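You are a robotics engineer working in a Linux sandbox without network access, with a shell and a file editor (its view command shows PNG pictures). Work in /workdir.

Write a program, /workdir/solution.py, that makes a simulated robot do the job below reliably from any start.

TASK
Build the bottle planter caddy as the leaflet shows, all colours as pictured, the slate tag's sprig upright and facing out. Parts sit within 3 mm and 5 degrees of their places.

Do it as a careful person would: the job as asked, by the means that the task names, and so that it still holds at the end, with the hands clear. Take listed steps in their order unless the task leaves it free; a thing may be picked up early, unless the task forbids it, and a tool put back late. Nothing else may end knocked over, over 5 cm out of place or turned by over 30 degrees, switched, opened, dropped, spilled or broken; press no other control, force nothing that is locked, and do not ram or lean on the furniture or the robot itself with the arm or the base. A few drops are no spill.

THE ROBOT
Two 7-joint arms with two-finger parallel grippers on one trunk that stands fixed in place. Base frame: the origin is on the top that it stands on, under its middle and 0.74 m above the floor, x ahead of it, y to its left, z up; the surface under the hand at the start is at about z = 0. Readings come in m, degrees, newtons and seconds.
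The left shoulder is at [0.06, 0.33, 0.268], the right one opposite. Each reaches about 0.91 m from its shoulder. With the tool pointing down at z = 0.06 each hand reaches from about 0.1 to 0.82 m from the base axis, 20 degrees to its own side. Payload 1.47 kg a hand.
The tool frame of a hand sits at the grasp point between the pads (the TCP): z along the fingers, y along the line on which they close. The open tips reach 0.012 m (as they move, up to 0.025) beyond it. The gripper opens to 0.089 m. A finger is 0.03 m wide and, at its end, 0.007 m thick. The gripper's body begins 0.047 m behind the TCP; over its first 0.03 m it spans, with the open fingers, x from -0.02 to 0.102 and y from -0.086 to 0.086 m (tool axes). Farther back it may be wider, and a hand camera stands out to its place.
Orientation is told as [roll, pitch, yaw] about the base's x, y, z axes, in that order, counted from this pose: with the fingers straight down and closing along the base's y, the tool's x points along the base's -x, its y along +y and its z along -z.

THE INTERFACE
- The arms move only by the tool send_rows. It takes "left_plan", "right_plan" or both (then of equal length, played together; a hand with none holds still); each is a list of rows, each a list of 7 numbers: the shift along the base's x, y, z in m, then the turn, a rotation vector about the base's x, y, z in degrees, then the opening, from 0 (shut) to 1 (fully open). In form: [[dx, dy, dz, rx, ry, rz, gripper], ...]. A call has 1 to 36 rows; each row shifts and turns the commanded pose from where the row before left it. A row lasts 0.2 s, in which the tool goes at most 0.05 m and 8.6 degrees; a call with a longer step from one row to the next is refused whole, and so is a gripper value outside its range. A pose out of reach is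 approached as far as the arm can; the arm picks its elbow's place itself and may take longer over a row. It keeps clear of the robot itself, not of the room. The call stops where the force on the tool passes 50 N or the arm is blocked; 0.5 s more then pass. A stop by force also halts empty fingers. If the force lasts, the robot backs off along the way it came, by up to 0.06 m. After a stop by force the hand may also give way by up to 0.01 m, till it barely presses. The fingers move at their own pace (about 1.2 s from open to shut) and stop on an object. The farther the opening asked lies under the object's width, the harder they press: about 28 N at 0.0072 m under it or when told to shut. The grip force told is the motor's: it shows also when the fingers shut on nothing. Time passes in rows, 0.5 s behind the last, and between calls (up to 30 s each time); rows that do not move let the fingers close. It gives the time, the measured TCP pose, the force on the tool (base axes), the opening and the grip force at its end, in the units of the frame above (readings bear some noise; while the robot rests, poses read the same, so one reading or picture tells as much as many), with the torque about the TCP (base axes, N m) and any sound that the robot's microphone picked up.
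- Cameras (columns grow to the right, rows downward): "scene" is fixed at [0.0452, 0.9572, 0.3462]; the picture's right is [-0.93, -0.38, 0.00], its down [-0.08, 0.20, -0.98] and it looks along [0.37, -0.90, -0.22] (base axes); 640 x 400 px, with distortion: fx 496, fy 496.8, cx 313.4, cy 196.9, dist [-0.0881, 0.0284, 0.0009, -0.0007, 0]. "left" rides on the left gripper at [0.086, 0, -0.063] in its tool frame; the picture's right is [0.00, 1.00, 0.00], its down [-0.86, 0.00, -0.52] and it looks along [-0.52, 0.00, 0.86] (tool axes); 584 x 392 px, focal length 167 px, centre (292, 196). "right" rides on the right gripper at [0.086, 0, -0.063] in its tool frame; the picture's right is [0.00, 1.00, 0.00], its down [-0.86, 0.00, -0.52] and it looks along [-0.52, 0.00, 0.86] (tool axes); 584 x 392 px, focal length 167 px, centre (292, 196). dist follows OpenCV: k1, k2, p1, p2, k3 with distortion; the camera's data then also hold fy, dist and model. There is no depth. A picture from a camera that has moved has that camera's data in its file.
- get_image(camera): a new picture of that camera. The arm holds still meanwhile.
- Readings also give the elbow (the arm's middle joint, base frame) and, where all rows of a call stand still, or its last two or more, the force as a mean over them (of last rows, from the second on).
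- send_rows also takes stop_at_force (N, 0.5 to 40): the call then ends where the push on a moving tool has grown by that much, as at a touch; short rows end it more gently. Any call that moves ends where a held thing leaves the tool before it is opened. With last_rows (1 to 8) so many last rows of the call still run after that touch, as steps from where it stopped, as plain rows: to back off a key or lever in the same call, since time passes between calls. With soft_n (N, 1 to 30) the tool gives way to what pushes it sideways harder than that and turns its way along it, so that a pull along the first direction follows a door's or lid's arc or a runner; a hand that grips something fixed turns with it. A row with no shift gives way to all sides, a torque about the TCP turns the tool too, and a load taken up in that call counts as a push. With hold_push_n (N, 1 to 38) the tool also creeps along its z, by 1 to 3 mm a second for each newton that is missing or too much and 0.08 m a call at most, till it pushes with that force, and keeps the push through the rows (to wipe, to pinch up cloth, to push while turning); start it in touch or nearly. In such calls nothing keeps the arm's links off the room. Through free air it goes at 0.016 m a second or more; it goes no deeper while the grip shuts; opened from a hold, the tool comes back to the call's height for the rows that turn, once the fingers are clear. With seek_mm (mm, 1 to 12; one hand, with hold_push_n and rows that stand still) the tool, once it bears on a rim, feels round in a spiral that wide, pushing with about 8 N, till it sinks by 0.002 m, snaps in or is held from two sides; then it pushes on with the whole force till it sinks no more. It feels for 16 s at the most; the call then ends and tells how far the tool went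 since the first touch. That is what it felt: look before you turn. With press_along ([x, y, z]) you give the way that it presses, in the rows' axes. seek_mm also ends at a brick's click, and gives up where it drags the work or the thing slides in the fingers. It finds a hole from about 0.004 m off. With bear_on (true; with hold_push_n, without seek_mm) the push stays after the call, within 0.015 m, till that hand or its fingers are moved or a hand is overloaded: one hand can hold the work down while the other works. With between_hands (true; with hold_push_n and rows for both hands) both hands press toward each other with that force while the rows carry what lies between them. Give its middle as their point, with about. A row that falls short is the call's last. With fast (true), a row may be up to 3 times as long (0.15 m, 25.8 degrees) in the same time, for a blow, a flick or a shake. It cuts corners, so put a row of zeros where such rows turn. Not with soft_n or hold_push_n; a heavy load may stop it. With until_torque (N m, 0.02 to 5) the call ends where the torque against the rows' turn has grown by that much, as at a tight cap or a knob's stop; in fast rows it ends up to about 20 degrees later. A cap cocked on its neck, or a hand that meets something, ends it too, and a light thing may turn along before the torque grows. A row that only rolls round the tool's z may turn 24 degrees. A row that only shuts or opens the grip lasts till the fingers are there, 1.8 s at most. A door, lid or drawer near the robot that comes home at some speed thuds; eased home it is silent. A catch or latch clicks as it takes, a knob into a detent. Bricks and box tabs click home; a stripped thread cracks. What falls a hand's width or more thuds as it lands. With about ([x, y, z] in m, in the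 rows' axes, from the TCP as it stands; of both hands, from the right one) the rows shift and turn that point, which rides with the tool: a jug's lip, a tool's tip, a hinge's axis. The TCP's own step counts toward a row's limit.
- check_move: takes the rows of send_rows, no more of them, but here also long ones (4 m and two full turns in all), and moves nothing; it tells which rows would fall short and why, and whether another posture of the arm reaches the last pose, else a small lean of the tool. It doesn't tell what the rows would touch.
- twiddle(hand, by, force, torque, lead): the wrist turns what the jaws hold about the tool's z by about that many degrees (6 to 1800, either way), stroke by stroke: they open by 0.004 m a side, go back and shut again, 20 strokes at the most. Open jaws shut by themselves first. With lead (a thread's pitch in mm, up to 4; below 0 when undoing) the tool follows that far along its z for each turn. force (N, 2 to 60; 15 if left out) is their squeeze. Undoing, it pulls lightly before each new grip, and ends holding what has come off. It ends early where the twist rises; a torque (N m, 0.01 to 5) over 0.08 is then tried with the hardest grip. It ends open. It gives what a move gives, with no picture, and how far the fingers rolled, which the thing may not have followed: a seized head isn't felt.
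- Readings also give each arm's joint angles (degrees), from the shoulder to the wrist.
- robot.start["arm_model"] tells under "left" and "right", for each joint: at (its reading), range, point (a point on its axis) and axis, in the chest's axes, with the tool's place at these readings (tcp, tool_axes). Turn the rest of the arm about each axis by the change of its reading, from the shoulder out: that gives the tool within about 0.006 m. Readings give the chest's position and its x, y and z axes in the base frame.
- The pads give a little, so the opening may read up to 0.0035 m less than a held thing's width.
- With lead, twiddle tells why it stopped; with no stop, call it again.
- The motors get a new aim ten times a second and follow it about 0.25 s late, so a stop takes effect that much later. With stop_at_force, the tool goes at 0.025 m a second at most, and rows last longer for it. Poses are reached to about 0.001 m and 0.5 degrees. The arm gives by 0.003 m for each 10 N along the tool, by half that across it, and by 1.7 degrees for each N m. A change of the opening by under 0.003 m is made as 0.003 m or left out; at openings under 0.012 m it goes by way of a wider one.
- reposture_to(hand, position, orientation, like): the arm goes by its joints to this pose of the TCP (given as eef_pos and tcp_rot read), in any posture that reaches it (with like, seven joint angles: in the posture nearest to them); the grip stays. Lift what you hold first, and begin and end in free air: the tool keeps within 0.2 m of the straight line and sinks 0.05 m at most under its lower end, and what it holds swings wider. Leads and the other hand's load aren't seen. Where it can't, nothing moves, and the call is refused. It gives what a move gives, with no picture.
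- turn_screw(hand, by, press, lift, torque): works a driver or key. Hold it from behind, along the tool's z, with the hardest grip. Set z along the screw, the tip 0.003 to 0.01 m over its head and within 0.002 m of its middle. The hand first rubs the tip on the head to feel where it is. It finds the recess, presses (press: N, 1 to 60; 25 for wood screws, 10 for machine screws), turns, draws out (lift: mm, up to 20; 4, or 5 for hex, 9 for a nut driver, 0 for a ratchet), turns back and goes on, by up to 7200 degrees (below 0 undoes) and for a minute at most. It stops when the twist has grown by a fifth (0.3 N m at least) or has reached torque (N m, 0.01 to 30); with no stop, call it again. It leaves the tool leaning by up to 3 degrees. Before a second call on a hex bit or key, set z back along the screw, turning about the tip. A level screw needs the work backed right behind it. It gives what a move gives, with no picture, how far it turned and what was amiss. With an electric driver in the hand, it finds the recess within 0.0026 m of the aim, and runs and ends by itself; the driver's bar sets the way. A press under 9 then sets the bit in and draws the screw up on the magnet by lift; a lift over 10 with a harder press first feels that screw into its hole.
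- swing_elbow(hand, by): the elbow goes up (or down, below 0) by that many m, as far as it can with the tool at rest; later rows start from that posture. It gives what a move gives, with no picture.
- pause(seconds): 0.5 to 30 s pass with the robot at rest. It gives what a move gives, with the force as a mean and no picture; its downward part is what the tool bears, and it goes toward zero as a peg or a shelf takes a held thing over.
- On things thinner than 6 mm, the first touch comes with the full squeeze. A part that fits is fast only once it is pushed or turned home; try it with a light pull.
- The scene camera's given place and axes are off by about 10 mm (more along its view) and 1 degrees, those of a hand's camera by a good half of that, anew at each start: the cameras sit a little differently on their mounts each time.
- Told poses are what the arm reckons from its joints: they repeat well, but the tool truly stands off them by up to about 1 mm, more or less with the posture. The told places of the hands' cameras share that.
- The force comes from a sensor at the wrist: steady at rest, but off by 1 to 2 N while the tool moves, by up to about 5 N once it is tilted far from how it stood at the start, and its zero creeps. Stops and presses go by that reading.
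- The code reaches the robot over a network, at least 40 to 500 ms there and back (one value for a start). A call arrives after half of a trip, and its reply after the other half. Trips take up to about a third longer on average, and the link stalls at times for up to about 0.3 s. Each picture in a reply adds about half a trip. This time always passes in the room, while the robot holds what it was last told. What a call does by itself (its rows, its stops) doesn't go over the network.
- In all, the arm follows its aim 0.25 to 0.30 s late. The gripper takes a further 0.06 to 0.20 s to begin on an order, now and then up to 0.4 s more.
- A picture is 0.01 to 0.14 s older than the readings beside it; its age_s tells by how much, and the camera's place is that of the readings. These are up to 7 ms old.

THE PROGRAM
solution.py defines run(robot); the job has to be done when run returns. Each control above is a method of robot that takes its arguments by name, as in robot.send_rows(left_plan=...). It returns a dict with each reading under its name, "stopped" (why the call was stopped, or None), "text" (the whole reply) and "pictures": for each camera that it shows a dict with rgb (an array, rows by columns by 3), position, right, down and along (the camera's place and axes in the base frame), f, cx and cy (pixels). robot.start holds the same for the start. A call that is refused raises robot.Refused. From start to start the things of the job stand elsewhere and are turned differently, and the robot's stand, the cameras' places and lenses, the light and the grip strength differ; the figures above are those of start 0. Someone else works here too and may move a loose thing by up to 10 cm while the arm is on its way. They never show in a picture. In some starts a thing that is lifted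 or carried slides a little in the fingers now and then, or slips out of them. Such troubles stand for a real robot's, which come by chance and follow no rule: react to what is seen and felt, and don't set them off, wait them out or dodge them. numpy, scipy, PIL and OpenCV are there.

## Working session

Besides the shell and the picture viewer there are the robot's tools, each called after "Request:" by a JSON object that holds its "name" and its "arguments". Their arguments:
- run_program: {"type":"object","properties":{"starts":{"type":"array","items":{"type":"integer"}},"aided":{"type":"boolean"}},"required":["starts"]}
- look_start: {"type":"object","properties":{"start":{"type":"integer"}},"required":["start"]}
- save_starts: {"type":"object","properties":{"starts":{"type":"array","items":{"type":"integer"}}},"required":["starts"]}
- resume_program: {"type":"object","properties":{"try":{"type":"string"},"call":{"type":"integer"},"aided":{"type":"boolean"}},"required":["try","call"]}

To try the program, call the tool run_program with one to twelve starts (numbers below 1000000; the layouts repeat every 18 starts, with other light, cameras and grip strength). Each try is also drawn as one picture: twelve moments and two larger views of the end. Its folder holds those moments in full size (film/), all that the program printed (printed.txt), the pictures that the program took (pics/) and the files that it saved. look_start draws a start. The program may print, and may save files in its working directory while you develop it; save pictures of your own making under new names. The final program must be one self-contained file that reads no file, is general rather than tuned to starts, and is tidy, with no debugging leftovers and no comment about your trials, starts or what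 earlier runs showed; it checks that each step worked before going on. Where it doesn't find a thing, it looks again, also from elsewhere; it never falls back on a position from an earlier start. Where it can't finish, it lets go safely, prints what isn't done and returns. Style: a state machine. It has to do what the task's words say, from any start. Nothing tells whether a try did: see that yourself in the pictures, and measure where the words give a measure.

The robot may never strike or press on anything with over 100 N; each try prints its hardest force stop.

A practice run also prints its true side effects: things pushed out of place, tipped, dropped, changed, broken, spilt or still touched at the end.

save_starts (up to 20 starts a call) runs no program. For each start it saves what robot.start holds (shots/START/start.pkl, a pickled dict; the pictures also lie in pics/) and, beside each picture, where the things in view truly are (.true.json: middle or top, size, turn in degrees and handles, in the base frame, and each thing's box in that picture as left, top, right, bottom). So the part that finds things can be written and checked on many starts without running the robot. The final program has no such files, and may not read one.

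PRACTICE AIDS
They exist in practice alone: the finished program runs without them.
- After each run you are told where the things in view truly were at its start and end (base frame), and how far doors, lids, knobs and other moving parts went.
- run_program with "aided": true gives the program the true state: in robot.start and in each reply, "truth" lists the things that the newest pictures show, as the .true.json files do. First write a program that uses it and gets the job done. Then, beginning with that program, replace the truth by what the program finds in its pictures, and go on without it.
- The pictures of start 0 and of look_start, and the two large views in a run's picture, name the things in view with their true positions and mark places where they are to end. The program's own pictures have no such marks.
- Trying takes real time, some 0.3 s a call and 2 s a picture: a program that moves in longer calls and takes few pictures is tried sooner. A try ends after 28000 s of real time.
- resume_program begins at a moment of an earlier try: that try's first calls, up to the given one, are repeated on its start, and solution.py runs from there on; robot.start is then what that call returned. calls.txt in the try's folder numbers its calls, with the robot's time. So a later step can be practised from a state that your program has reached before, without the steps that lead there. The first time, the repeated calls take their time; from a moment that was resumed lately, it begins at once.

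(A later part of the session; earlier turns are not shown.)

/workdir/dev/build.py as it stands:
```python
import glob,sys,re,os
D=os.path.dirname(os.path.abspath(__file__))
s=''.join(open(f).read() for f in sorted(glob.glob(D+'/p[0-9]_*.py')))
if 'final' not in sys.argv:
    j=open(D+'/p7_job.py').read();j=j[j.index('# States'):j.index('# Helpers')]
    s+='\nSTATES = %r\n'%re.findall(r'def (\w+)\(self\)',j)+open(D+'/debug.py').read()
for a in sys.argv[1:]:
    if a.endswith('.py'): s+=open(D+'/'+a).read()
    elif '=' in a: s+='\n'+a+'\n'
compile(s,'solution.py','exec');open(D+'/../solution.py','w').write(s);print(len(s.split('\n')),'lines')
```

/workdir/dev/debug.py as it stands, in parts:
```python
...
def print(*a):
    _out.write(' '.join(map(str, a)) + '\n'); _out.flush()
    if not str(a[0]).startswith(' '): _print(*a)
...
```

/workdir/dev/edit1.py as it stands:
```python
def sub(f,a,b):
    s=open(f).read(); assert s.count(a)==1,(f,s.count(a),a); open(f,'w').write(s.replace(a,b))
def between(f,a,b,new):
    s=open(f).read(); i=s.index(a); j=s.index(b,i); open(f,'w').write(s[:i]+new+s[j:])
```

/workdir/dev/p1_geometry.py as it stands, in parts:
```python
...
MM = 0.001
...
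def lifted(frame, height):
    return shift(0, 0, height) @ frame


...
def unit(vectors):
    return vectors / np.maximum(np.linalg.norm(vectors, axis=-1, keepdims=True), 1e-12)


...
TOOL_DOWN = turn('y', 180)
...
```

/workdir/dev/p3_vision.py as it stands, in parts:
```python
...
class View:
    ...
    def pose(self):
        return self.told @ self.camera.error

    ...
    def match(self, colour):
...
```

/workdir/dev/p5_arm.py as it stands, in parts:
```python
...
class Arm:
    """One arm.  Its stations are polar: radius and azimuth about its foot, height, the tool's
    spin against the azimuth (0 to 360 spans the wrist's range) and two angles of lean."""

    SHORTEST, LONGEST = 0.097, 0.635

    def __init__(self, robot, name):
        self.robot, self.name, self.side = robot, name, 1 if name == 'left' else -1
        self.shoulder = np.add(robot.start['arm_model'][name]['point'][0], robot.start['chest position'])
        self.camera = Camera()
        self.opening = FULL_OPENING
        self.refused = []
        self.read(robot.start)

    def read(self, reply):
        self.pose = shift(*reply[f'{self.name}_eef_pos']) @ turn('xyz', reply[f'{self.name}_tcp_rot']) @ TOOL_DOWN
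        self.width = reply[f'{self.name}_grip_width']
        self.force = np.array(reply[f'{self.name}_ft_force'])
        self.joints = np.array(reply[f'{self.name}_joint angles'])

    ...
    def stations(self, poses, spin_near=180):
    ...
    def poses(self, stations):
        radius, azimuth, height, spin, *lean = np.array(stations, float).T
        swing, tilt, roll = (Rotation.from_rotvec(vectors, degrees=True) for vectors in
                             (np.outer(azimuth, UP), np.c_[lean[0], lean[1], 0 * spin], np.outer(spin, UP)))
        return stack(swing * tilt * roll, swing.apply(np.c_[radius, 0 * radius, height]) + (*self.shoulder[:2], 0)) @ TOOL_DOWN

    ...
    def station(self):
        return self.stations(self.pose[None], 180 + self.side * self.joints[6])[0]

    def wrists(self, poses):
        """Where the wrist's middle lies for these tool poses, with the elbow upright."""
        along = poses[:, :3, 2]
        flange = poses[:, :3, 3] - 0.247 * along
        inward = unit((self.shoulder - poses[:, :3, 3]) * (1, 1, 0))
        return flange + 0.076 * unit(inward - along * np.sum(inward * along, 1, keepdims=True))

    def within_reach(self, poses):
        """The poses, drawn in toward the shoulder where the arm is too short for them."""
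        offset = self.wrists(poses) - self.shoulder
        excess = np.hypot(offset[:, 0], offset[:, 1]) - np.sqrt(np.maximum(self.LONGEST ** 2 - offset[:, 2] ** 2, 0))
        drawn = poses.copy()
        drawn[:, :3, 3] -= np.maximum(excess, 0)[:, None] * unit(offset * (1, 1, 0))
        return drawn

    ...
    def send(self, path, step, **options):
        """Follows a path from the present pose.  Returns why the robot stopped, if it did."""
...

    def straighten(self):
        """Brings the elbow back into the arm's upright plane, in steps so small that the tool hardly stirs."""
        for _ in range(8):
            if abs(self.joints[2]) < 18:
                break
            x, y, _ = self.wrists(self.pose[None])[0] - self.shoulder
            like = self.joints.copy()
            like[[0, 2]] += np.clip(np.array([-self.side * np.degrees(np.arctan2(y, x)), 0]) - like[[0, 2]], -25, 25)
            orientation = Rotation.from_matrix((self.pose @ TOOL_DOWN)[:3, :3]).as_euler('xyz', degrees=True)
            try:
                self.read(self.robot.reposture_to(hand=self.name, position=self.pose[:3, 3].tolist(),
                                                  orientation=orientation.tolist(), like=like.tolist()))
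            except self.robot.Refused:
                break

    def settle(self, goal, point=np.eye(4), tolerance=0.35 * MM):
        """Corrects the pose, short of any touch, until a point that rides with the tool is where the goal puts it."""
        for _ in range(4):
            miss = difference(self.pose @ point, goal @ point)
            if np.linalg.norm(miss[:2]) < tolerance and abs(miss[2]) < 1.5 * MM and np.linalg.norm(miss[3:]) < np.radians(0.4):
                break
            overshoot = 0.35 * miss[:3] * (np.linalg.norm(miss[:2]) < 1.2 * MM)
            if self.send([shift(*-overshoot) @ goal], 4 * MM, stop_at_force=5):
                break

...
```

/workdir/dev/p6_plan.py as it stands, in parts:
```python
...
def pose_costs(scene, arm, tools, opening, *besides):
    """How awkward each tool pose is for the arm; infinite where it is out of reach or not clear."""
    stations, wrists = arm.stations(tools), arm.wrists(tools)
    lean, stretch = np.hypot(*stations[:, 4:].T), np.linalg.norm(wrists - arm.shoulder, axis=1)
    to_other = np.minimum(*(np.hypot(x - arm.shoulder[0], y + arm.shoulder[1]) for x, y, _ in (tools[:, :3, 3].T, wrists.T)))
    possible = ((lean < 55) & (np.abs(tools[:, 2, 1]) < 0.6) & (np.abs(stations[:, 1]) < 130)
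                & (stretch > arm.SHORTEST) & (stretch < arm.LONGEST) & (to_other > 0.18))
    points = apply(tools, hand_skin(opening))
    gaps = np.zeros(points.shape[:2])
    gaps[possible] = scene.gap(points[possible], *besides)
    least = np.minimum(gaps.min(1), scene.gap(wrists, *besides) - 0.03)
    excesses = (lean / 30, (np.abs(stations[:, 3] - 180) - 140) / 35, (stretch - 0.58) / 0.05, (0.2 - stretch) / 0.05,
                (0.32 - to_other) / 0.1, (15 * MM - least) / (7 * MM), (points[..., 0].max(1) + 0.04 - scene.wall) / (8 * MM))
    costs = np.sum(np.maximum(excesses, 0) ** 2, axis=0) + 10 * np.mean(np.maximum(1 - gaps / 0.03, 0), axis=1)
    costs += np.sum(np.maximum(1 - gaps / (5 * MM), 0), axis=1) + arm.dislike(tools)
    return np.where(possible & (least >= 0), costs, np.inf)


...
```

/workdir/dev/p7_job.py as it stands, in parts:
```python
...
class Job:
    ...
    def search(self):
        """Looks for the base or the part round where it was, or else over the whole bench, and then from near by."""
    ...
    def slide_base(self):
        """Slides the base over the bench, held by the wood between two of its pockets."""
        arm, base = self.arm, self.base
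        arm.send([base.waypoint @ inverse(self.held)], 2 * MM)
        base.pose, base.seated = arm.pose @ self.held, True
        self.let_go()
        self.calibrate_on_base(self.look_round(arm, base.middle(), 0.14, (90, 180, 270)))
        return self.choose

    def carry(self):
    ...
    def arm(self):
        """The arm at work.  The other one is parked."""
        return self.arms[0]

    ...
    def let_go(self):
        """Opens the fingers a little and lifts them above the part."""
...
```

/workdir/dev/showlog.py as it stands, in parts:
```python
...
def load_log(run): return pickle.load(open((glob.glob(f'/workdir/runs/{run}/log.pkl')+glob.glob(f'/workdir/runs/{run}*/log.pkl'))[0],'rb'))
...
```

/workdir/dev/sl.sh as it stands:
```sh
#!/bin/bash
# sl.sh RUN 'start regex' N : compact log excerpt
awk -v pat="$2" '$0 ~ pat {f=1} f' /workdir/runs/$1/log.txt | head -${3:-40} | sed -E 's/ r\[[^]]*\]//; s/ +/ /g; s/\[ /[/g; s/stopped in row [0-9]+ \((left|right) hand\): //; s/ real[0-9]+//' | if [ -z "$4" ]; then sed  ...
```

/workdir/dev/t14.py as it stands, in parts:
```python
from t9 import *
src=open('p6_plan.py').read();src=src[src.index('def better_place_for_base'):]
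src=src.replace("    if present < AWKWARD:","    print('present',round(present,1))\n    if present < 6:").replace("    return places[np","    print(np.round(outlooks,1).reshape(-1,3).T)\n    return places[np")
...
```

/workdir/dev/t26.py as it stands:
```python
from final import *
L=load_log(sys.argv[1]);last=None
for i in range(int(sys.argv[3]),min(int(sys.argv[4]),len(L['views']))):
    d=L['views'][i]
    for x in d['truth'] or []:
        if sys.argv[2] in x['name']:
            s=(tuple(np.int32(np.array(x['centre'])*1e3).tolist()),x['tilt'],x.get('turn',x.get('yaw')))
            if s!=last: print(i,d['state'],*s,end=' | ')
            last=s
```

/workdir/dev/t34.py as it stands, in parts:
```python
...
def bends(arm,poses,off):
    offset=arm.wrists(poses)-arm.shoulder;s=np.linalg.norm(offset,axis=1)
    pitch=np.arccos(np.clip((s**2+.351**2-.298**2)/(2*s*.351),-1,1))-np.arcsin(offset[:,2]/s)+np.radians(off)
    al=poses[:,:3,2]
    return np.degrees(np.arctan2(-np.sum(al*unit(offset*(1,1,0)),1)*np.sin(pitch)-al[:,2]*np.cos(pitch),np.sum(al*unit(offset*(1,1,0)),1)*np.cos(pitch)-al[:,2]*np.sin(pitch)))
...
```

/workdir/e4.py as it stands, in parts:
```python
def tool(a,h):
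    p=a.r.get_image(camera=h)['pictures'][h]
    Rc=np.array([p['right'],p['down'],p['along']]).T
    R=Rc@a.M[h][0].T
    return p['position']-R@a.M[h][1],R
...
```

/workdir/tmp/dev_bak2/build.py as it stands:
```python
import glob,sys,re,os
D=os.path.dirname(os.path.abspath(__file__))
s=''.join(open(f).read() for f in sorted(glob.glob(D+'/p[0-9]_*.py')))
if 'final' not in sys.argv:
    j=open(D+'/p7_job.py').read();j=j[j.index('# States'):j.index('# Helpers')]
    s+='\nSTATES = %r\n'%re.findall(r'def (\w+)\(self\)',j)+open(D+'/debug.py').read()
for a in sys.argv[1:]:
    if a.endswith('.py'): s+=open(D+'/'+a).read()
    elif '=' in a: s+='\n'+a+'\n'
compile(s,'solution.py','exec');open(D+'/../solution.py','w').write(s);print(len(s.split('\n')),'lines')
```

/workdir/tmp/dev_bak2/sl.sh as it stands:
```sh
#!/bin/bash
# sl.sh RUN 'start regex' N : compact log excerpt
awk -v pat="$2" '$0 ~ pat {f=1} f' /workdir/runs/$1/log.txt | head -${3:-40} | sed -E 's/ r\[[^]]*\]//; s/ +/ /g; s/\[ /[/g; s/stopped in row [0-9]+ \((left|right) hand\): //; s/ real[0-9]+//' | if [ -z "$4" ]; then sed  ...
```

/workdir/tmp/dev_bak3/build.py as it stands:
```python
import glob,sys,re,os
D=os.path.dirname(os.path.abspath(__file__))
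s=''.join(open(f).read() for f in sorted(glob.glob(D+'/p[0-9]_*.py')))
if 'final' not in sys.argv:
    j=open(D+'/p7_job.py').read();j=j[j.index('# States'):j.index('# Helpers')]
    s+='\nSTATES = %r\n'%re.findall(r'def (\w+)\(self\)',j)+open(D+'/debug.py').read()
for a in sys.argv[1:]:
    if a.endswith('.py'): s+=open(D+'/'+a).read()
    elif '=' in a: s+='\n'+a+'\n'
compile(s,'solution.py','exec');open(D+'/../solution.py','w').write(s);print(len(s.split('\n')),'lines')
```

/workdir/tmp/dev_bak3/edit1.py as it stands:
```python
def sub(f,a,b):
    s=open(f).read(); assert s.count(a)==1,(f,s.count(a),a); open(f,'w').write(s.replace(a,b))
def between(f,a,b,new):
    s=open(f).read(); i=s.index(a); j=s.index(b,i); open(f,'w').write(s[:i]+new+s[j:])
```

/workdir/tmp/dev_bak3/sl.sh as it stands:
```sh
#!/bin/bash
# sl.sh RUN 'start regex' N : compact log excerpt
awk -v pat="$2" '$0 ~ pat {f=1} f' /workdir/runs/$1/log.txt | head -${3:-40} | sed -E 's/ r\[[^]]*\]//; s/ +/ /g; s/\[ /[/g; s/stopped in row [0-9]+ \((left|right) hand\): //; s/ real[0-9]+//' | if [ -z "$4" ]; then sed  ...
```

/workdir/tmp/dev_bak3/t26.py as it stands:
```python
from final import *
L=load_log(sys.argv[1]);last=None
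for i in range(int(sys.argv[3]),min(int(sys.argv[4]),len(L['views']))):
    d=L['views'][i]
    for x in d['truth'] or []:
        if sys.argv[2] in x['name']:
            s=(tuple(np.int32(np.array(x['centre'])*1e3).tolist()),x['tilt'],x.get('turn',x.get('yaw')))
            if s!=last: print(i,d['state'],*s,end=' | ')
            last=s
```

```bash
cd /workdir/dev; for r in 42 45; do awk '/DROP/{f=1} f' ../runs/024_start$r/log.txt | grep -E '^ \[|DROP|FLIP|^[a-z]|option' | sed -E 's/ real[0-9]+//; s/\.0,/,/g; s/ +/ /g; s/ (green|amber|blue) cup t[0-9]+//' | grep -vE 'choose|recover|\[grip|\[approach|carry|release' | tr '\n' ' ' | cut -c1-900; echo; done; W=140 ./sl.sh 024_start42 'probe' 12; grep -B22 'no clear way' ../runs/024_start41/log.txt | sed -E 's/ r\[[^]]*\]//; s/ +/ /g; s/ F\[[^]]*\]//' | cut -c1-150 | tail -14
```

```text
 DROP green cup [0.221, 0.646, 0.164] green cup: it has left the fingers  [search]  [inspect]  FLIPPED green cup  [plan]  option left 11.7 open 0.07 [[500, 45, 37, 324, -16, 11.0], [445, 56, 38, 214, -17, -11.0]]  [seat]  [inspect]  FLIPPED green cup  [plan]  option left 7.6 open 0.07 [[475, 57, 35, 29, -29, 30.0], [275, 67, 74, 66, 46, -20.0]]  [seat]  [verify]  [probe]  [plan]  option left 13.0 open 0.07 [[274, 67, 62, 66, 41, -18.0], [441, 55, 35, 215, 26, -37.0]]  [seat]  [inspect]  [plan]  option left 6.1 open 0.061 [[470, 58, 36, 32, -21, 34.0], [274, 67, 73, 66, 46, -20.0]]  [seat]  [verify]  [plan]  option left 0.2 open 0.07 [[569, 45, 63, 65, 0, -0.0], [313, 57, 77, 116, 0, 0.0]]  [seat]  [verify]  [plan]  option left 0.2 open 0.07 [[356, 81, 63, 159, 0, -0.0], [359, 48, 77, 145, -0, 0.0]]  [seat]  [verify]  [finish] green neck t871 sim 878.9 MB 607 cpu 139 real 634 views 109 

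 DROP amber cup [0.393, 0.196, 0.184] amber cup: it has left the fingers  [search]  [inspect]  FLIPPED amber cup  [plan]  option left 6.6 open 0.07 [[335, -4, 33, 292, 42, 30.0], [347, -41, 75, 161, 13, 38.0]]  [seat]  [verify]  [probe]  [plan]  option left 19.5 open 0.061 [[348, -40, 62, 200, -15, 42.0], [410, 26, 35, 244, 40, -20.0]]  [seat]  [inspect]  [plan]  option left 4.8 open 0.07 [[429, 31, 34, 60, -43, 25.0], [342, -42, 75, 112, 37, 15.0]]  [seat]  [verify]  [plan]  option left 0.3 open 0.07 [[230, -60, 62, 140, 6, 8.0], [390, -49, 78, 139, 6, 8.0]]  DROP blue cup [0.318, 0.038, 0.164] blue cup: it has left the fingers  [search]  [inspect] blue cup: it is not where it seemed to be  [search]  [inspect]  [probe]  [finish] green neck t835 sim 861.9 MB 604 cpu 146 real 624 views 114 

 [probe] green cup t616
 #367 check every row is in reac
 #368 t619 l n8 d[-5.8 6. 0. ] g89 -> p[160.1 589. 161.8] w88.8 F[0.3 0.9 0.3] 
 #369 reposture_to l -> p[159.9 589.2 161.6] 
 #370 reposture_to l -> p[159.9 589.2 161. ] 
 #371 t623 l n1 d[-0. -0.3 -37.3] g89 -> p[159.6 588.6 124.8] w88.8 F[0.4 0.7 0.3] 
 #372 t626 l n1 d[0. 0. 0.] g0 -> p[159.6 588.2 124.5] w0.0 F[0.1 0.7 0.2] 
 #373 t628 l n13 d[0.3 0.7 -25.8] g0 F4 -> p[160.2 589.9 108.2] w0.0 F[0.4 0.7 0.4] touch; the commanded pose now lies on the row's line, as
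 #374 t630 l n4 d[0. 0. 31.9] g0 -> p[160.1 589.7 140. ] w0.0 F[0. 0.7 0.3] 
 [choose] green cup t630
 [plan] green cup t630
 #375 check every row is in reac
 #450 reposture_to l -> p[281.8 153.5 130.5] j[ 29 -29 9 161 6 48 76] 
 #451 view 91
 #452 check every row is in reac
 #453 t610 l n9 d[-38.5 11.9 0. ] g89 -> p[242.9 166.1 130.1] w88.7 j[ 20 -42 23 167 19 54 130] 
 #454 reposture_to l -> p[242.7 166.6 130. ] j[ 32 -40 10 168 8 52 138] 
 #455 view 92
 relocate amber cup 0.18 [(0.38, [198, 183, 27], 89, False), (0.3, [198, 183, 27], 89, True)]
 [choose] amber cup t612 real493
 [plan] amber cup t612 real493
 #456 check every row is in reac
 #457 check every row is in reac
 option left 5.5 open 0.07 [[204.0, -54.0, 35.0, 280.0, 49.0, 8.0], [347.0, -39.0, 76.0, 155.0, 17.0, 36.0]]
 [approach] amber cup t612 real498
amber cup: no clear way
```

```bash
cd /workdir/dev; cat > ed.py <<'E'
from edit1 import *
f='p5_arm.py'
sub(f,"""    SHORTEST, LONGEST = 0.097, 0.635
""","""    SHORTEST, LONGEST = 0.097, 0.635
    UPPER_ARM, FOREARM, CRANK = 0.298, 0.351, 12.75
""")
sub(f,"""    def within_reach(self, poses):
""","""    def bends(self, poses):
        \"\"\"How far the tool points down from the axis of the forearm.  Near zero the wrist flips over.\"\"\"
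        offset = self.wrists(poses) - self.shoulder
        stretch, along = np.linalg.norm(offset, axis=1), poses[:, :3, 2]
        cosine = (stretch ** 2 + self.FOREARM ** 2 - self.UPPER_ARM ** 2) / (2 * stretch * self.FOREARM)
        forearm = np.arccos(np.minimum(cosine, 1)) - np.arcsin(offset[:, 2] / stretch)
        return np.degrees(np.arctan2(-along[:, 2], np.sum(along * unit(offset * (1, 1, 0)), 1)) - forearm) - self.CRANK

    def within_reach(self, poses):
""")
between(f,"    def straighten(self):","    def settle(",'''    def reposture(self, tool, like):
        """Goes by the joints to a pose, in the posture nearest to the given one.  Tells whether the robot agreed."""
        orientation = Rotation.from_matrix((tool @ TOOL_DOWN)[:3, :3]).as_euler('xyz', degrees=True)
        try:
            self.read(self.robot.reposture_to(hand=self.name, position=tool[:3, 3].tolist(),
                                              orientation=orientation.tolist(), like=[*map(float, like)]))
        except self.robot.Refused:
            return False
        return True

    def straighten(self):
        """Brings the elbow back into the arm's upright plane, in steps so small that the tool hardly stirs."""
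        for _ in range(8):
            x, y, _ = self.wrists(self.pose[None])[0] - self.shoulder
            like = self.joints.copy()
            like[[0, 2]] += np.clip(np.array([-self.side * np.degrees(np.arctan2(y, x)), 0]) - like[[0, 2]], -25, 25)
            if abs(self.joints[2]) < 18 or not self.reposture(self.pose, like):
                break

    def untangle(self):
        """If the arm has got into an odd posture, takes it high over the bench and into a plain one."""
        if abs(self.joints[2]) > 45 or abs(self.joints[4]) > 130 or self.joints[5] < 0:
            self.send([lifted(self.pose, max(0.35 - self.pose[2, 3], MM))], 20 * MM)
            azimuth = self.side * np.clip(self.side * self.station[1], -45, 90)
            self.reposture(self.poses([(0.33, azimuth, 0.42, 180, 0, 0)])[0], (-self.side * azimuth, -20, 0, 100, 0, 100, 0))

''')
f='p6_plan.py'
sub(f,"""    to_other = np.minimum(""","""    bend = arm.bends(tools) + np.abs(stations[:, 4])
    to_other = np.minimum(""")
sub(f,"(np.abs(stations[:, 1]) < 130)\n","(np.abs(stations[:, 1]) < 130) & (bend > -20)\n")
sub(f,"""                (0.32 - to_other) / 0.1, (15 * MM - least) / (7 * MM), (points""","""                (10 - bend) / 10, (0.32 - to_other) / 0.1, (15 * MM - least) / (7 * MM),
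                (points""")
sub('p7_job.py',"""        self.let_go()
        return self.choose if self.base.merit else self.survey
""","""        self.let_go()
        self.arm.untangle()
        return self.choose if self.base.merit else self.survey
""")
E
python3 ed.py; python3 rp.py 024_start41 106; grep -n 'j\[' ../runs/024_start41/log.txt | sed -n '3,12p' | sed -E 's/.*-> //' | cut -c1-100
```

```text
p[ 369.5 -130.7  380.5] w88.7 F[-0.2 -0.1  0.5] j[  62  -22  -22  112   -8   88 -138] 
p[ 369.5 -130.6  380.4] j[  37  -20   -4  112   -1   87 -145] 
p[ 117.8 -617.7  379.9] w88.7 F[0.  0.  0.5] j[-43 -39 -22 122 -13  94   9] 
p[  85.6 -619.3  379.6] w88.7 F[-0.1  0.   0.1] j[-48 -39 -22 122 -14  94  17] 
p[  85.8 -619.5  379. ] j[-68 -36 -10 123  -6  92   7] 
p[ 100.5 -797.8  379.8] w88.7 F[ 0.1 -0.1 -0.1] j[-65  -1 -18  93   0  87   0] 
p[ 100.7 -797.3  379.4] j[-65  -1 -18  93   0  87   0] 
p[ 100.6 -797.3  379.5] j[-65  -1 -18  93   0  87   0] 
p[ 100.6 -797.3  379.5] j[-65  -1 -18  93   0  87   0] 
p[ 100.6 -797.3  379.5] j[-65  -1 -18  93   0  87   0] Traceback (most recent call last):
  File "/workdir/dev/rp.py", line 13, in <module>
    L,arms,P,sc,p=setup(sys.argv[1],int(sys.argv[2]));goal=P[0].pose@p.seat;print(p.name,p.middle()*1e3,p.pose[:3,2].round(2).tolist())
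                                                                                         ~~~~~~~~^^
  File "<string>", line 346, in middle
  File "<string>", line 59, in apply
TypeError: 'NoneType' object is not subscriptable
```

```bash
cd /workdir/dev; cat > ed.py <<'E'
from edit1 import *
f='p5_arm.py'
sub(f,"""            like = self.joints.copy()
""","""            like, before = self.joints.copy(), self.joints[2]
""")
sub(f,"if abs(self.joints[2]) < 18 or not self.reposture(self.pose, like):","if abs(before) < 18 or not self.reposture(self.pose, like) or abs(self.joints[2] - before) < 1:")
E
python3 ed.py; python3 rp.py 024_start41 113; python3 rp.py 019_start14 $(python3 - <<'E'
from final import *
L=load_log('019_start14');print([i for i,d in enumerate(L['views']) if d['state']=='approach' and d['part']==5][0])
E
)
```

```text
blue cup [332.  594.1  27.2] [-0.26, -0.97, -0.01]
33 places 0.08881592750549316
[332.  594.1   0. ] []
[316.2 527.5   0. ] []
[177.8 279.3   0. ] []
[197.2 185.1   0. ] []
halfway (array([307.3, 569.4,  27. ]), np.float64(2.220446049250313e-16)) 1.1892225742340088
amber neck [445.8 354.4  19.8] [0.92, -0.25, 0.28]
direct l 6.6 70 [[418, 2, 38, 162, 10, 32], [400, -50, 108, 140, -26, -30]]
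direct l 7.1 61 [[418, 2, 38, 162, 10, 32], [400, -50, 108, 140, -26, -30]]
direct l 7.1 70 [[420, 2, 36, 156, 8, 43], [402, -50, 109, 140, -19, -23]]
direct l 7.5 70 [[420, 2, 36, 336, 8, 43], [402, -50, 109, 320, -19, -23]]
33 places 0.08128547668457031
[445.8 354.4   0. ] [('l', np.float64(3.3), 70, [[418, 2, 38, 162, 10, 32], [381, 4, 77, 136, -28, -29]])]
[379.7 234.2   0. ] [('l', np.float64(3.4), 70, [[418, 2, 38, 162, 10, 32], [329, -16, 77, 126, -33, -23]])]
[101.2 179.2   0. ] [('l', np.float64(3.5), 70, [[418, 2, 38, 162, 10, 32], [159, -72, 77, 72, -38, 12]])]
[202.7   0.9   0. ] [('l', np.float64(3.4), 70, [[418, 2, 38, 162, 10, 32], [353, -66, 77, 136, -28, -29]])]
halfway None 0.29700636863708496
```

```bash
cd /workdir/dev; python3 final.py 01[89]; python3 final.py 02[1-3] | grep -v '^[0-9_a-z]* *$'; python3 build.py
```

```text
018_start1 c0.5/0 c0.3/0 c1.0/0 n0.6/0 n0.4/0 n1.3/1 s0.8/1 s1.5/1 s1.3/1 t1.2/0 e0.7/0 e0.4/0 h1.6/0
018_start16 c0.4/0 c0.6/0 c1.2/0 n0.4/0 n0.6/0 n1.1/0 s0.5/0 s0.9/1 s0.8/1 t0.3/0 e0.7/0 e0.1/0 h0.5/0
018_start3 c0.9/0 c0.3/0 c0.4/0 n1.0/1 n0.4/1 n0.3/1 s0.8/3 s0.5/1
018_start8 c0.7/0 c0.3/0 c0.6/0 n0.6/1 n0.4/0 n0.6/0 s0.7/1 s0.4/1 s0.6/1 t0.7/0 e0.7/0 e0.3/0 h1.3/0
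018_start9 c0.1/0 c0.1/0 c1.0/0 n0.1/0 n0.1/1 n0.9/0 s0.9/1 s0.1/1 s0.9/1 t1.0/0 e0.2/0 e0.1/0 h0.2/0
019_start10 c0.6/0 c1.1/0 c0.7/0 n0.6/0 n0.4/0 n0.7/1 s0.7/1 s1.2/0 s0.8/0 t1.0/0 e1.3/0 e0.3/0 h1.3/0
019_start11 c0.2/0 c1.0/0 c0.1/0 n0.2/0 n1.0/0 n1.0/1 s1.1/1 s1.0/1 s0.0/1 t0.1/0 e0.4/0 e0.1/0 h0.3/0
019_start14 c1.1/0 c1.0/0 c0.1/0 n0.1/1 n1.5/1 n0.1/1 s2.4/5 s1.0/0 s0.2/1 t1.0/0 e0.2/0 e0.2/0 h0.4/0
019_start15 c0.6/0 c1.5/0 c0.9/0 n0.6/0 n1.4/0 n0.9/1 s0.5/1 s1.4/0 s0.8/1 t0.7/0 e0.8/0 e0.4/0 h0.6/0
019_start17 c0.9/0 c0.1/0 c0.9/0 n0.9/0 n0.9/1 n0.8/0 s0.8/0 s0.2/1 s0.8/1 t0.0/0 e0.2/0 e0.3/0 h0.4/0
019_start2 c0.8/0 c0.8/0 c0.6/0 n0.7/0 n1.3/2 n1.6/1 s0.6/1 s1.7/4 s0.9/2 t0.5/0 e0.6/0 e0.7/0 h0.8/0
021_start18 c1.2/0 c1.2/0 c0.8/0 n1.3/1 n0.4/1 n0.8/0 s1.5/1 s0.6/3 s0.8/0 t0.7/0 e0.4/0 e1.4/0 h1.7/0
021_start19 c0.6/0 c0.2/0 c1.2/0 n0.6/0 n0.2/0 n1.1/0
021_start20 c1.2/0 c1.0/0
021_start21 c1.1/0 c0.9/0 c1.2/0 n1.1/0 n1.0/1 n0.2/1 s2.1/2 s1.3/2 s1.0/1 t0.4/0 e0.5/0 e1.3/0 h0.8/0
021_start23 c0.5/0 c0.4/0 c0.9/0 n0.5/0 n0.4/0
022_start22 c1.0/0
022_start24 c2.3/0 c0.7/0 c0.5/0 n2.3/0 n0.7/0 n0.4/0 s1.9/8 s2.8/11 s2.7/9 t0.3/0 e1.3/0
022_start25 c0.4/0
022_start31 c0.9/0 c1.2/0 c0.8/0 n1.5/3 n1.2/0 n0.8/1 s0.6/1 s0.5/2 s0.8/1 t0.9/1
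022_start34 c0.6/0 c0.8/0 c1.2/0 n0.6/1 n0.8/0 n1.2/0 s0.6/1 s0.3/1 s0.3/3 t0.5/0 e0.6/0 e0.9/0 h1.3/0
023_start20 c1.2/0 c1.5/0 c1.1/0 n0.3/3 n1.5/1 n1.8/0
023_start24 c0.8/0 c0.7/0 c0.5/0 n0.8/0 n0.7/0 n0.6/0 s0.9/1 s0.2/2 s0.4/2 t1.1/0 e0.8/0 e0.7/0 h1.4/0
023_start25 c0.4/0 c0.3/0 c0.1/0 n0.6/0 n1.0/0 n1.1/0 s1.8/2 s0.6/1 s2.0/10 t0.3/0 e0.9/0 e0.4/0 h1.2/0
023_start31 c0.7/0 c1.0/0 c0.7/0 n0.7/1 n1.6/2 n0.6/0 s0.8/1 s0.8/1 s0.7/0 t0.8/0 e0.8/0 e0.9/0 h0.2/0
023_start40 c1.0/0 c1.7/180 c1.1/0 n0.9/0
1943 lines
```

Request:
{"name": "run_program", "arguments": {"starts": [46,47,48,49,50,51], "aided": true}}

```text
start 46: the program ran to its end; ended at 911 s after 685 calls; force stops 0; side effects: none; picture: runs/025_start46/film.png
truly, at the start (base frame, m): caddy base middle [0.236, 0.088, 0.017], turned 7.0 degrees; green bottle cup middle [0.07, 0.21, 0.035], turned -171.0 degrees; green bottle neck middle [0.483, 0.405, 0.04], turned 93.0 degrees; green succulent middle [0.428, -0.177, 0.031], turned 100.0 degrees; amber bottle cup middle [0.372, 0.445, 0.035], turned -178.0 degrees; amber bottle neck middle [0.426, 0.241, 0.04], turned 152.0 degrees; purple succulent middle [0.213, -0.207, 0.031], turned -64.0 degrees; blue bottle cup middle [0.273, 0.223, 0.035], turned -52.0 degrees; blue bottle neck middle [0.28, 0.409, 0.04], turned -97.0 degrees; yellow succulent middle [0.29, -0.11, 0.031], turned -70.0 degrees; end board middle [0.369, -0.285, 0.115], turned 7.0 degrees; end board middle [0.438, -0.276, 0.115], turned 7.0 degrees; handle bar middle [0.463, 0.015, 0.019], turned -91.0 degrees; engraved slate tag middle [0.299, -0.294, 0.037], turned -83.0 degrees; green lantern pane middle [0.392, -0.408, 0.071], turned -90.0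 degrees; red lantern pane middle [0.442, -0.408, 0.071], turned -90.0 degrees
truly, at the end (base frame, m): caddy base middle [0.236, 0.088, 0.017], turned 7.0 degrees; green bottle cup middle [0.166, 0.086, 0.049], turned -153.0 degrees; green bottle neck middle [0.166, 0.086, 0.072], turned 20.0 degrees; green succulent middle [0.166, 0.086, 0.111], turned 87.0 degrees; amber bottle cup middle [0.236, 0.095, 0.049], turned 149.0 degrees; amber bottle neck middle [0.236, 0.095, 0.071], turned 109.0 degrees; purple succulent middle [0.236, 0.095, 0.111], turned -66.0 degrees; blue bottle cup middle [0.305, 0.105, 0.049], turned -65.0 degrees; blue bottle neck middle [0.305, 0.104, 0.071], turned -160.0 degrees; yellow succulent middle [0.305, 0.105, 0.111], turned -52.0 degrees; end board middle [0.357, 0.103, 0.117], turned 7.0 degrees; end board middle [0.115, 0.072, 0.117], turned 8.0 degrees; handle bar middle [0.237, 0.088, 0.207], turned 7.0 degrees; engraved slate tag middle [0.241, 0.049, 0.039], turned 7.0 degrees; grooved post middle [0.393, -0.82, 0.075], turned -90.0 degrees; post rack middle [0.365, -0.82, 0.015], turned -90.0 degrees
truly, parts that move: door lever turns from 0 (shut) to 40 (open) degrees: -0 at the start, -0 to -0 on the way, -0 at the end
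The caddy is built.
sim 910.5 MB 606 cpu 134 real 876 views 136

start 47: the program ran to its end; ended at 853 s after 640 calls; force stops 0; side effects: none; picture: runs/025_start47/film.png
truly, at the start (base frame, m): caddy base middle [0.31, 0.11, 0.017], turned -90.0 degrees; green bottle cup middle [0.347, 0.316, 0.035], turned -141.0 degrees; green bottle neck middle [0.192, 0.361, 0.04], turned 35.0 degrees; green succulent middle [0.445, -0.052, 0.031], turned -112.0 degrees; amber bottle cup middle [0.442, 0.257, 0.035], turned -58.0 degrees; amber bottle neck middle [0.469, 0.51, 0.04], turned 140.0 degrees; purple succulent middle [0.303, -0.09, 0.031], turned 159.0 degrees; blue bottle cup middle [0.344, 0.521, 0.035], turned -26.0 degrees; blue bottle neck middle [0.222, 0.498, 0.04], turned 102.0 degrees; yellow succulent middle [0.592, -0.16, 0.031], turned -175.0 degrees; end board middle [0.365, -0.2, 0.115], turned 0.0 degrees; end board middle [0.435, -0.2, 0.115], turned 0.0 degrees; handle bar middle [0.18, 0.127, 0.007], turned 104.0 degrees; engraved slate tag middle [0.295, -0.2, 0.037], turned -90.0 degrees; handle rest middle [0.45, 0.11, 0.006], turned -90.0 degrees; planter leaflet middle [0.628, 0.106, 0.133], turned -91.0 degrees
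truly, at the end (base frame, m): caddy base middle [0.31, 0.11, 0.017], turned -90.0 degrees; green bottle cup middle [0.318, 0.18, 0.049], turned -171.0 degrees; green bottle neck middle [0.318, 0.18, 0.071], turned -14.0 degrees; green succulent middle [0.318, 0.18, 0.111], turned -110.0 degrees; amber bottle cup middle [0.318, 0.11, 0.049], turned -68.0 degrees; amber bottle neck middle [0.319, 0.11, 0.071], turned 72.0 degrees; purple succulent middle [0.319, 0.11, 0.111], turned 179.0 degrees; blue bottle cup middle [0.318, 0.04, 0.049], turned -107.0 degrees; blue bottle neck middle [0.318, 0.04, 0.071], turned 2.0 degrees; yellow succulent middle [0.318, 0.04, 0.111], turned -146.0 degrees; end board middle [0.31, 0.232, 0.117], turned 90.0 degrees; end board middle [0.31, -0.012, 0.117], turned 90.0 degrees; handle bar middle [0.31, 0.11, 0.207], turned 90.0 degrees; engraved slate tag middle [0.271, 0.11, 0.039], turned -90.0 degrees; grooved post middle [0.392, -0.72, 0.075], turned -90.0 degrees
truly, parts that move: door lever turns from 0 (shut) to 40 (open) degrees: -0 at the start, -0 to -0 on the way, -0 at the end
The caddy is built.
sim 853.1 MB 607 cpu 89 real 738 views 124

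start 48: the program ran to its end; ended at 1050 s after 661 calls; force stops 0; side effects: none; picture: runs/025_start48/film.png
truly, at the start (base frame, m): caddy base middle [0.311, 0.029, 0.017], turned -85.0 degrees; green bottle cup middle [0.633, 0.294, 0.035], turned -64.0 degrees; green bottle neck middle [0.194, 0.123, 0.04], turned -23.0 degrees; green succulent middle [0.62, -0.311, 0.031], turned -92.0 degrees; amber bottle cup middle [0.536, 0.288, 0.035], turned 150.0 degrees; amber bottle neck middle [0.432, 0.399, 0.04], turned -112.0 degrees; purple succulent middle [0.138, -0.143, 0.031], turned 145.0 degrees; blue bottle cup middle [0.107, 0.162, 0.035], turned -4.0 degrees; blue bottle neck middle [0.201, 0.353, 0.04], turned -77.0 degrees; yellow succulent middle [0.348, -0.166, 0.031], turned 88.0 degrees; end board middle [0.365, -0.3, 0.115], turned 0.0 degrees; end board middle [0.435, -0.3, 0.115], turned 0.0 degrees; handle bar middle [0.415, 0.04, 0.018], turned -94.0 degrees; engraved slate tag middle [0.295, -0.3, 0.037], turned -90.0 degrees; green lantern pane middle [0.392, -0.408, 0.071], turned -90.0 degrees; red lantern pane middle [0.442, -0.408, 0.071], turned -90.0 degrees
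truly, at the end (base frame, m): caddy base middle [0.269, 0.025, 0.017], turned -98.0 degrees; green bottle cup middle [0.286, 0.094, 0.049], turned -111.0 degrees; green bottle neck middle [0.286, 0.094, 0.072], turned -11.0 degrees; green succulent middle [0.286, 0.094, 0.111], turned -30.0 degrees; amber bottle cup middle [0.277, 0.025, 0.049], turned 102.0 degrees; amber bottle neck middle [0.277, 0.025, 0.072], turned -179.0 degrees; purple succulent middle [0.276, 0.025, 0.111], turned 137.0 degrees; blue bottle cup middle [0.268, -0.046, 0.049], turned -21.0 degrees; blue bottle neck middle [0.268, -0.046, 0.071], turned -155.0 degrees; yellow succulent middle [0.268, -0.046, 0.111], turned 110.0 degrees; end board middle [0.253, -0.096, 0.117], turned 83.0 degrees; end board middle [0.286, 0.146, 0.117], turned 82.0 degrees; handle bar middle [0.269, 0.026, 0.207], turned -98.0 degrees; engraved slate tag middle [0.231, 0.031, 0.039], turned -98.0 degrees; grooved post middle [0.392, -0.82, 0.075], turned -90.0 degrees
truly, parts that move: door lever turns from 0 (shut) to 40 (open) degrees: -0 at the start, -0 to -0 on the way, -0 at the end
The caddy is built.
sim 1049.6 MB 603 cpu 97 real 862 views 129

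start 49: the program ran to its end; ended at 1066 s after 710 calls; force stops 0; side effects: none; picture: runs/025_start49/film.png
truly, at the start (base frame, m): caddy base middle [0.297, 0.207, 0.017], turned -93.0 degrees; green bottle cup middle [0.567, 0.582, 0.035], turned -33.0 degrees; green bottle neck middle [0.452, 0.44, 0.04], turned 63.0 degrees; green succulent middle [0.185, -0.165, 0.031], turned 42.0 degrees; amber bottle cup middle [0.347, 0.596, 0.035], turned -84.0 degrees; amber bottle neck middle [0.364, 0.425, 0.04], turned -139.0 degrees; purple succulent middle [0.181, 0.166, 0.031], turned -165.0 degrees; blue bottle cup middle [0.115, 0.431, 0.035], turned -4.0 degrees; blue bottle neck middle [0.228, 0.524, 0.04], turned 170.0 degrees; yellow succulent middle [0.144, 0.09, 0.031], turned -92.0 degrees; end board middle [0.381, -0.083, 0.115], turned 4.0 degrees; end board middle [0.451, -0.078, 0.115], turned 4.0 degrees; handle bar middle [0.442, 0.131, 0.018], turned -68.0 degrees; engraved slate tag middle [0.311, -0.088, 0.037], turned -86.0 degrees; bottle neck rack middle [0.365, 0.52, 0.017], turned -90.0 degrees; planter leaflet middle [0.631, 0.17, 0.133], turned -90.0 degrees
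truly, at the end (base frame, m): caddy base middle [0.297, 0.207, 0.017], turned -93.0 degrees; green bottle cup middle [0.308, 0.277, 0.049], turned -76.0 degrees; green bottle neck middle [0.308, 0.277, 0.072], turned 30.0 degrees; green succulent middle [0.308, 0.277, 0.111], turned 110.0 degrees; amber bottle cup middle [0.305, 0.206, 0.049], turned -153.0 degrees; amber bottle neck middle [0.305, 0.206, 0.072], turned 178.0 degrees; purple succulent middle [0.306, 0.206, 0.111], turned -148.0 degrees; blue bottle cup middle [0.302, 0.136, 0.049], turned -147.0 degrees; blue bottle neck middle [0.302, 0.136, 0.071], turned 77.0 degrees; yellow succulent middle [0.302, 0.137, 0.111], turned -65.0 degrees; end board middle [0.303, 0.328, 0.117], turned 87.0 degrees; end board middle [0.291, 0.085, 0.117], turned -93.0 degrees; handle bar middle [0.297, 0.207, 0.207], turned -93.0 degrees; engraved slate tag middle [0.258, 0.208, 0.039], turned -92.0 degrees
truly, parts that move: door lever turns from 0 (shut) to 40 (open) degrees: -0 at the start, -0 to -0 on the way, -0 at the end
amber cup: the fingers shut to 0.042 m
amber cup: it is not where it was
The caddy is built.
sim 1066.3 MB 600 cpu 146 real 939 views 142

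start 50: the program ran to its end; ended at 972 s after 688 calls; force stops 0; side effects: none; picture: runs/025_start50/film.png
truly, at the start (base frame, m): caddy base middle [0.311, 0.017, 0.017], turned -90.0 degrees; green bottle cup middle [0.203, 0.001, 0.035], turned 110.0 degrees; green bottle neck middle [0.38, 0.234, 0.04], turned -158.0 degrees; green succulent middle [0.579, -0.248, 0.031], turned 124.0 degrees; amber bottle cup middle [0.101, 0.179, 0.035], turned -38.0 degrees; amber bottle neck middle [0.445, 0.354, 0.021], turned -112.0 degrees; purple succulent middle [0.214, -0.238, 0.031], turned 24.0 degrees; blue bottle cup middle [0.105, 0.077, 0.035], turned 150.0 degrees; blue bottle neck middle [0.281, 0.37, 0.052], turned -101.0 degrees; yellow succulent middle [0.477, -0.154, 0.031], turned -97.0 degrees; end board middle [0.365, -0.3, 0.115], turned 0.0 degrees; end board middle [0.435, -0.3, 0.115], turned 0.0 degrees; handle bar middle [0.413, 0.011, 0.019], turned -90.0 degrees; engraved slate tag middle [0.295, -0.3, 0.037], turned -90.0 degrees; red lantern pane middle [0.442, -0.408, 0.071], turned -90.0 degrees; green lantern pane middle [0.392, -0.408, 0.071], turned -90.0 degrees
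truly, at the end (base frame, m): caddy base middle [0.29, 0.053, 0.017], turned -77.0 degrees; green bottle cup middle [0.282, 0.123, 0.049], turned 133.0 degrees; green bottle neck middle [0.282, 0.123, 0.071], turned 175.0 degrees; green succulent middle [0.282, 0.123, 0.111], turned 176.0 degrees; amber bottle cup middle [0.298, 0.055, 0.049], turned -25.0 degrees; amber bottle neck middle [0.298, 0.054, 0.071], turned -29.0 degrees; purple succulent middle [0.298, 0.055, 0.111], turned 68.0 degrees; blue bottle cup middle [0.314, -0.013, 0.049], turned 173.0 degrees; blue bottle neck middle [0.314, -0.013, 0.071], turned -168.0 degrees; yellow succulent middle [0.314, -0.013, 0.111], turned -63.0 degrees; end board middle [0.318, -0.066, 0.117], turned 103.0 degrees; end board middle [0.263, 0.172, 0.117], turned 103.0 degrees; handle bar middle [0.291, 0.054, 0.207], turned -77.0 degrees; engraved slate tag middle [0.252, 0.044, 0.039], turned -77.0 degrees; grooved post middle [0.393, -0.82, 0.075], turned -90.0 degrees
truly, parts that move: door lever turns from 0 (shut) to 40 (open) degrees: -0 at the start, -0 to -0 on the way, -0 at the end
The caddy is built.
sim 971.4 MB 602 cpu 95 real 840 views 134

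start 51: the program ran to its end; ended at 912 s after 671 calls; force stops 0; side effects: none; picture: runs/025_start51/film.png
truly, at the start (base frame, m): caddy base middle [0.305, 0.106, 0.017], turned -84.0 degrees; green bottle cup middle [0.421, 0.323, 0.035], turned -55.0 degrees; green bottle neck middle [0.449, 0.488, 0.04], turned -34.0 degrees; green succulent middle [0.438, -0.095, 0.031], turned -153.0 degrees; amber bottle cup middle [0.347, 0.502, 0.035], turned -89.0 degrees; amber bottle neck middle [0.196, 0.416, 0.04], turned 17.0 degrees; purple succulent middle [0.161, 0.208, 0.031], turned 39.0 degrees; blue bottle cup middle [0.316, 0.31, 0.035], turned -71.0 degrees; blue bottle neck middle [0.178, 0.316, 0.04], turned 18.0 degrees; yellow succulent middle [0.528, -0.161, 0.031], turned -53.0 degrees; end board middle [0.257, -0.19, 0.115], turned -1.0 degrees; end board middle [0.327, -0.191, 0.115], turned -1.0 degrees; handle bar middle [0.432, 0.118, 0.019], turned 85.0 degrees; engraved slate tag middle [0.187, -0.188, 0.037], turned -91.0 degrees; planter leaflet middle [0.609, 0.152, 0.133], turned -87.0 degrees; handle rest middle [0.442, 0.13, 0.006], turned -92.0 degrees
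truly, at the end (base frame, m): caddy base middle [0.305, 0.106, 0.017], turned -84.0 degrees; green bottle cup middle [0.306, 0.177, 0.049], turned -89.0 degrees; green bottle neck middle [0.306, 0.177, 0.071], turned -88.0 degrees; green succulent middle [0.306, 0.177, 0.111], turned -138.0 degrees; amber bottle cup middle [0.314, 0.108, 0.049], turned -163.0 degrees; amber bottle neck middle [0.313, 0.108, 0.071], turned -68.0 degrees; purple succulent middle [0.314, 0.107, 0.111], turned 45.0 degrees; blue bottle cup middle [0.321, 0.038, 0.049], turned -115.0 degrees; blue bottle neck middle [0.321, 0.038, 0.071], turned -25.0 degrees; yellow succulent middle [0.321, 0.038, 0.111], turned -57.0 degrees; end board middle [0.292, 0.228, 0.117], turned 96.0 degrees; end board middle [0.319, -0.015, 0.117], turned 96.0 degrees; handle bar middle [0.306, 0.106, 0.207], turned 96.0 degrees; engraved slate tag middle [0.267, 0.102, 0.039], turned -84.0 degrees; grooved post middle [0.392, -0.72, 0.075], turned -90.0 degrees
truly, parts that move: door lever turns from 0 (shut) to 40 (open) degrees: -0 at the start, -0 to -0 on the way, -0 at the end
slate tag: the right hand did not arrive (out of reach)
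The caddy is built.
sim 912.1 MB 602 cpu 91 real 786 views 129
```

```bash
cd /workdir/dev; python3 final.py 025; python3 t26.py 023_start25 'yellow succulent' 0 490 | cut -c1-700; W=170 ./sl.sh 023_start25 '\\[inspect\\] yellow succ' 90 | sed -n '/plan/,/verify/p' | grep -v 'check every'
```

```text
025_start46 c1.0/0 c1.4/0 c0.7/0 n1.0/0 n1.4/0 n1.2/1 s1.1/1 s1.5/0 s0.8/1 t0.3/0 e0.3/0 e0.7/0 h1.3/0
025_start47 c0.1/0 c0.1/0 c0.1/0 n0.1/1 n0.9/1 n0.1/0 s0.2/1 s0.9/1 s0.2/2 t0.1/0 e0.2/0 e0.2/0 h0.3/0
025_start48 c0.6/0 c1.1/0 c1.0/0 n0.6/1 n1.1/1 n1.2/1 s0.7/1 s0.9/2 s1.4/1 t1.1/0 e1.4/0 e1.2/0 h1.6/0
025_start49 c0.7/0 c0.6/0 c0.7/0 n0.7/0 n0.5/1 n0.7/0 s0.8/2 s1.0/1 s0.5/1 t0.9/0 e0.7/0 e0.3/0 h0.4/0
025_start50 c0.1/0 c0.2/0 c0.5/0 n0.1/0 n0.9/0 n0.5/0 s0.2/1 s0.1/0 s0.4/1 t0.3/0 e0.4/0 e0.6/0 h1.1/0
025_start51 c0.8/0 c1.5/0 c0.9/0 n0.8/0 n1.3/0 n0.9/0 s0.8/1 s0.9/1 s1.0/0 t0.7/0 e0.9/0 e0.8/0 h0.7/0
0 survey (343, 5, 31) 0 41.0 | 83 search (329, 26, 31) 0 36.0 | 170 carry (318, 140, 155) 1 46.0 | 171 seat (319, 139, 146) 0 46.0 | 172 seat (318, 139, 111) 0 46.0 | 216 search (318, 142, 111) 10 45.0 | 
 [plan] yellow succulent t1094
 option left 1.7 open 0.066 [[406.0, -49.0, 63.0, 299.0, 0.0, 0.0], [321.0, -36.0, 141.0, 296.0, -0.0, 0.0]]
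 [approach] yellow succulent t1094
 #789 t1105 l n5 d[7.5 -39.8 0. ] g89 -> p[327.6 24.2 130.1] w88.8 F[-0.2 -0.2 0.2] 
 #790 t1105 l n1 d[0.5 0.4 -17.8] g89 -> p[328.3 24.9 112.6] w88.8 F[0. -0.1 0.1] 
 #791 view 168
 seen yellow succulent 0.2 0.36 [-0.2 0.2 0.2]
 [grip] yellow succulent t1105
 #792 t1107 l n3 d[-0.3 -0.3 -10. ] g66 -> p[328.7 24.5 102.5] w65.7 F[0. 0. 0.1] 
 #793 t1110 l n10 d[-0.8 0.2 -39.3] g66 F5 -> p[327. 24.3 63. ] w65.7 F[-0.3 0. 0.1] 
 #794 t1110 l n1 d[0.6 0.2 0.2] g66 F5 -> p[328.5 24.3 63.1] w65.7 F[0. -0.2 0.1] 
 #795 t1111 l n1 d[-0.4 0.2 0.1] g66 F5 -> p[328.3 24.3 63.9] w65.7 F[-0.2 0.2 0.1] 
 #796 t1113 l n1 d[0. 0. 0.] g38 -> p[327.5 24.5 64.4] w50.8 F[-0.2 0.1 1.1] 
 #797 view 169
 #798 t1115 l n10 d[0.2 0.2 97. ] g38 -> p[327.7 24.6 160.8] w50.8 F[-0.3 0. -0.4] 
 [carry] yellow succulent t1115
 #802 t1117 l n2 d[0. 0. 47.9] g38 -> p[327.3 25. 209.3] w50.8 F[0.1 -0.3 -0.1] 
 #803 t1118 l n4 d[-9.3 113.4 -0.6] g38 -> p[318. 138.5 208.1] w50.8 F[-0.3 0.4 -0.2] 
 #804 t1119 l n1 d[-0. -0.1 -19.4] g38 -> p[318.2 138.3 189.1] w50.8 F[-0.3 0.3 -0.5] 
 #805 view 170
 base 0.65 [-0. -0.4 -0. -0. -0. 0. ]
 [seat] yellow succulent t1119
 #806 t1120 l n3 d[-0.2 -0.3 -9.4] g38 F4 -> p[318.3 137.9 179.3] w50.8 F[-0.2 0. -0.1] 
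 #807 view 171
 base 0.69 [0. -0.1 -0. -0. -0. 0. ]
 #808 t1121 l n1 d[-0.1 0.1 0. ] g38 F5 -> p[318.3 137.8 179.5] w50.8 F[-0.2 0. -0.1] 
 #809 t1122 l n1 d[-0.1 0.1 -0.1] g38 F5 -> p[318.2 137.9 179.2] w50.8 F[-0.1 -0.2 -0.2] 
 #810 t1130 l n36 d[-0.2 0.1 -35.1] g38 F3 -> p[318.1 138.1 144.9] w50.8 F[-0.2 0.4 0.6] touch; the commanded pose now lies on the row's line, as fa
 #811 t1133 l n12 d[0. 0. 0.] g38 press -> p[318. 138.1 144.8] w50.8 F[-0.2 0.1 4.5] 
 #812 view 172
 seated? 2.6 2.6
 [release] yellow succulent t1133
 #813 t1135 l n1 d[0. 0. 0.] g59 -> p[317.9 138.2 144.9] w59.2 F[-0.3 -0.3 0. ] 
 #814 t1136 l n5 d[0. 0. 47.7] g59 -> p[317.3 138.4 190.5] w59.2 F[0.1 0. -0.3] 
 [verify] yellow succulent t1136
 [plan] slate tag t1136
 #817 t1140 l n5 d[-0. 0. 189.5] g89 -> p[316.9 138.5 379.6] w88.8 F[-0.2 0.1 -0.6] 
 #818 t1144 l n17 d[-231.5 480.4 0.4] g89 -> p[86.6 619. 380.5] w88.8 F[-0.4 0.1 -0.3] 
 #819 reposture_to l -> p[86.5 618.7 380.9] 
 #820 reposture_to l -> p[86.4 618.3 381.4] 
 #821 reposture_to l -> p[86.1 618.2 381.3] 
 #822 t1151 l n5 d[15. 180. -1.3] g89 -> p[101.3 798.7 379.5] w88.8 F[-0.3 0. -0.7] 
 #823 reposture_to l -> p[101.6 798.3 379.8] 
 #824 reposture_to l -> p[101.6 798.4 379.7] 
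 #825 reposture_to l -> p[101.6 798.4 379.7] 
 #826 reposture_to l -> p[101.6 798.4 379.7] 
 #827 reposture_to l -> p[101.6 798.4 379.7] 
 #828 reposture_to l -> p[101.6 798.4 379.7] 
 #829 reposture_to l -> p[101.6 798.4 379.7] 
 #830 reposture_to l -> p[101.6 798.4 379.7] 
 #831 t1163 r n5 d[-15.7 180.1 0. ] g89 -> p[85.6 -618.5 378.1] w88.8 F[0. -1.3 -0.3] 
 #833 check right hand would fal(row 11: the arm would meet the other arm; short by 0.02 m and 0.0 degrees; no clear posture reaches the last pose from here; it does with
```

```bash
cd /workdir/runs; python3 - <<'E'
import glob,re
n=0;tot=0;hold=0;grips=0
for f in sorted(glob.glob('0[12][0-9]_*/log.txt')):
    if f<'013': continue
    ls=open(f).read().split('\n');st='';t0=0;out=[];g=0;tg=None
    for i,l in enumerate(ls):
        m=re.match(r' \[(\w+)\] (.*) t(\d+)',l)
        if m:
            st,part,t=m.groups()
            if st=='grip': g+=1;tg=int(t)+9
            if st in('release','recover') and tg: hold+=max(int(t)-tg,0);tg=None
        if l.startswith('    #') and 'left the tool' in l:
            t=int(re.search(r' t(\d+)',l).group(1));p=re.search(r'p\[([^]]*)\]',l).group(1).split()
            out.append(f'{part[:12]}/{st}+{t-(tg or 0)}s z{float(p[2]):.0f} g{g}')
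    tot+=1;grips+=g
    if out: n+=1;print(f.split('/')[0],'grips',g,'|',' | '.join(out))
print(n,tot,'grips',grips,'hold s',hold)
E
```

```text
018_start3 grips 9 | yellow succu/carry+5s z287 g9
019_start11 grips 14 | green cup/grip+1s z112 g1
019_start14 grips 13 | green succul/seat+9s z177 g7
021_start21 grips 24 | yellow succu/grip+3s z130 g16
022_start31 grips 23 | blue cup/grip+1s z117 g5 | blue cup/grip+4s z113 g7
022_start34 grips 19 | slate tag/carry+7s z204 g15 | right end bo/carry+1375s z275 g18
023_start24 grips 24 | right end bo/carry+7s z213 g21
023_start31 grips 21 | blue cup/grip+3s z93 g6
8 49 grips 613 hold s 15136
```

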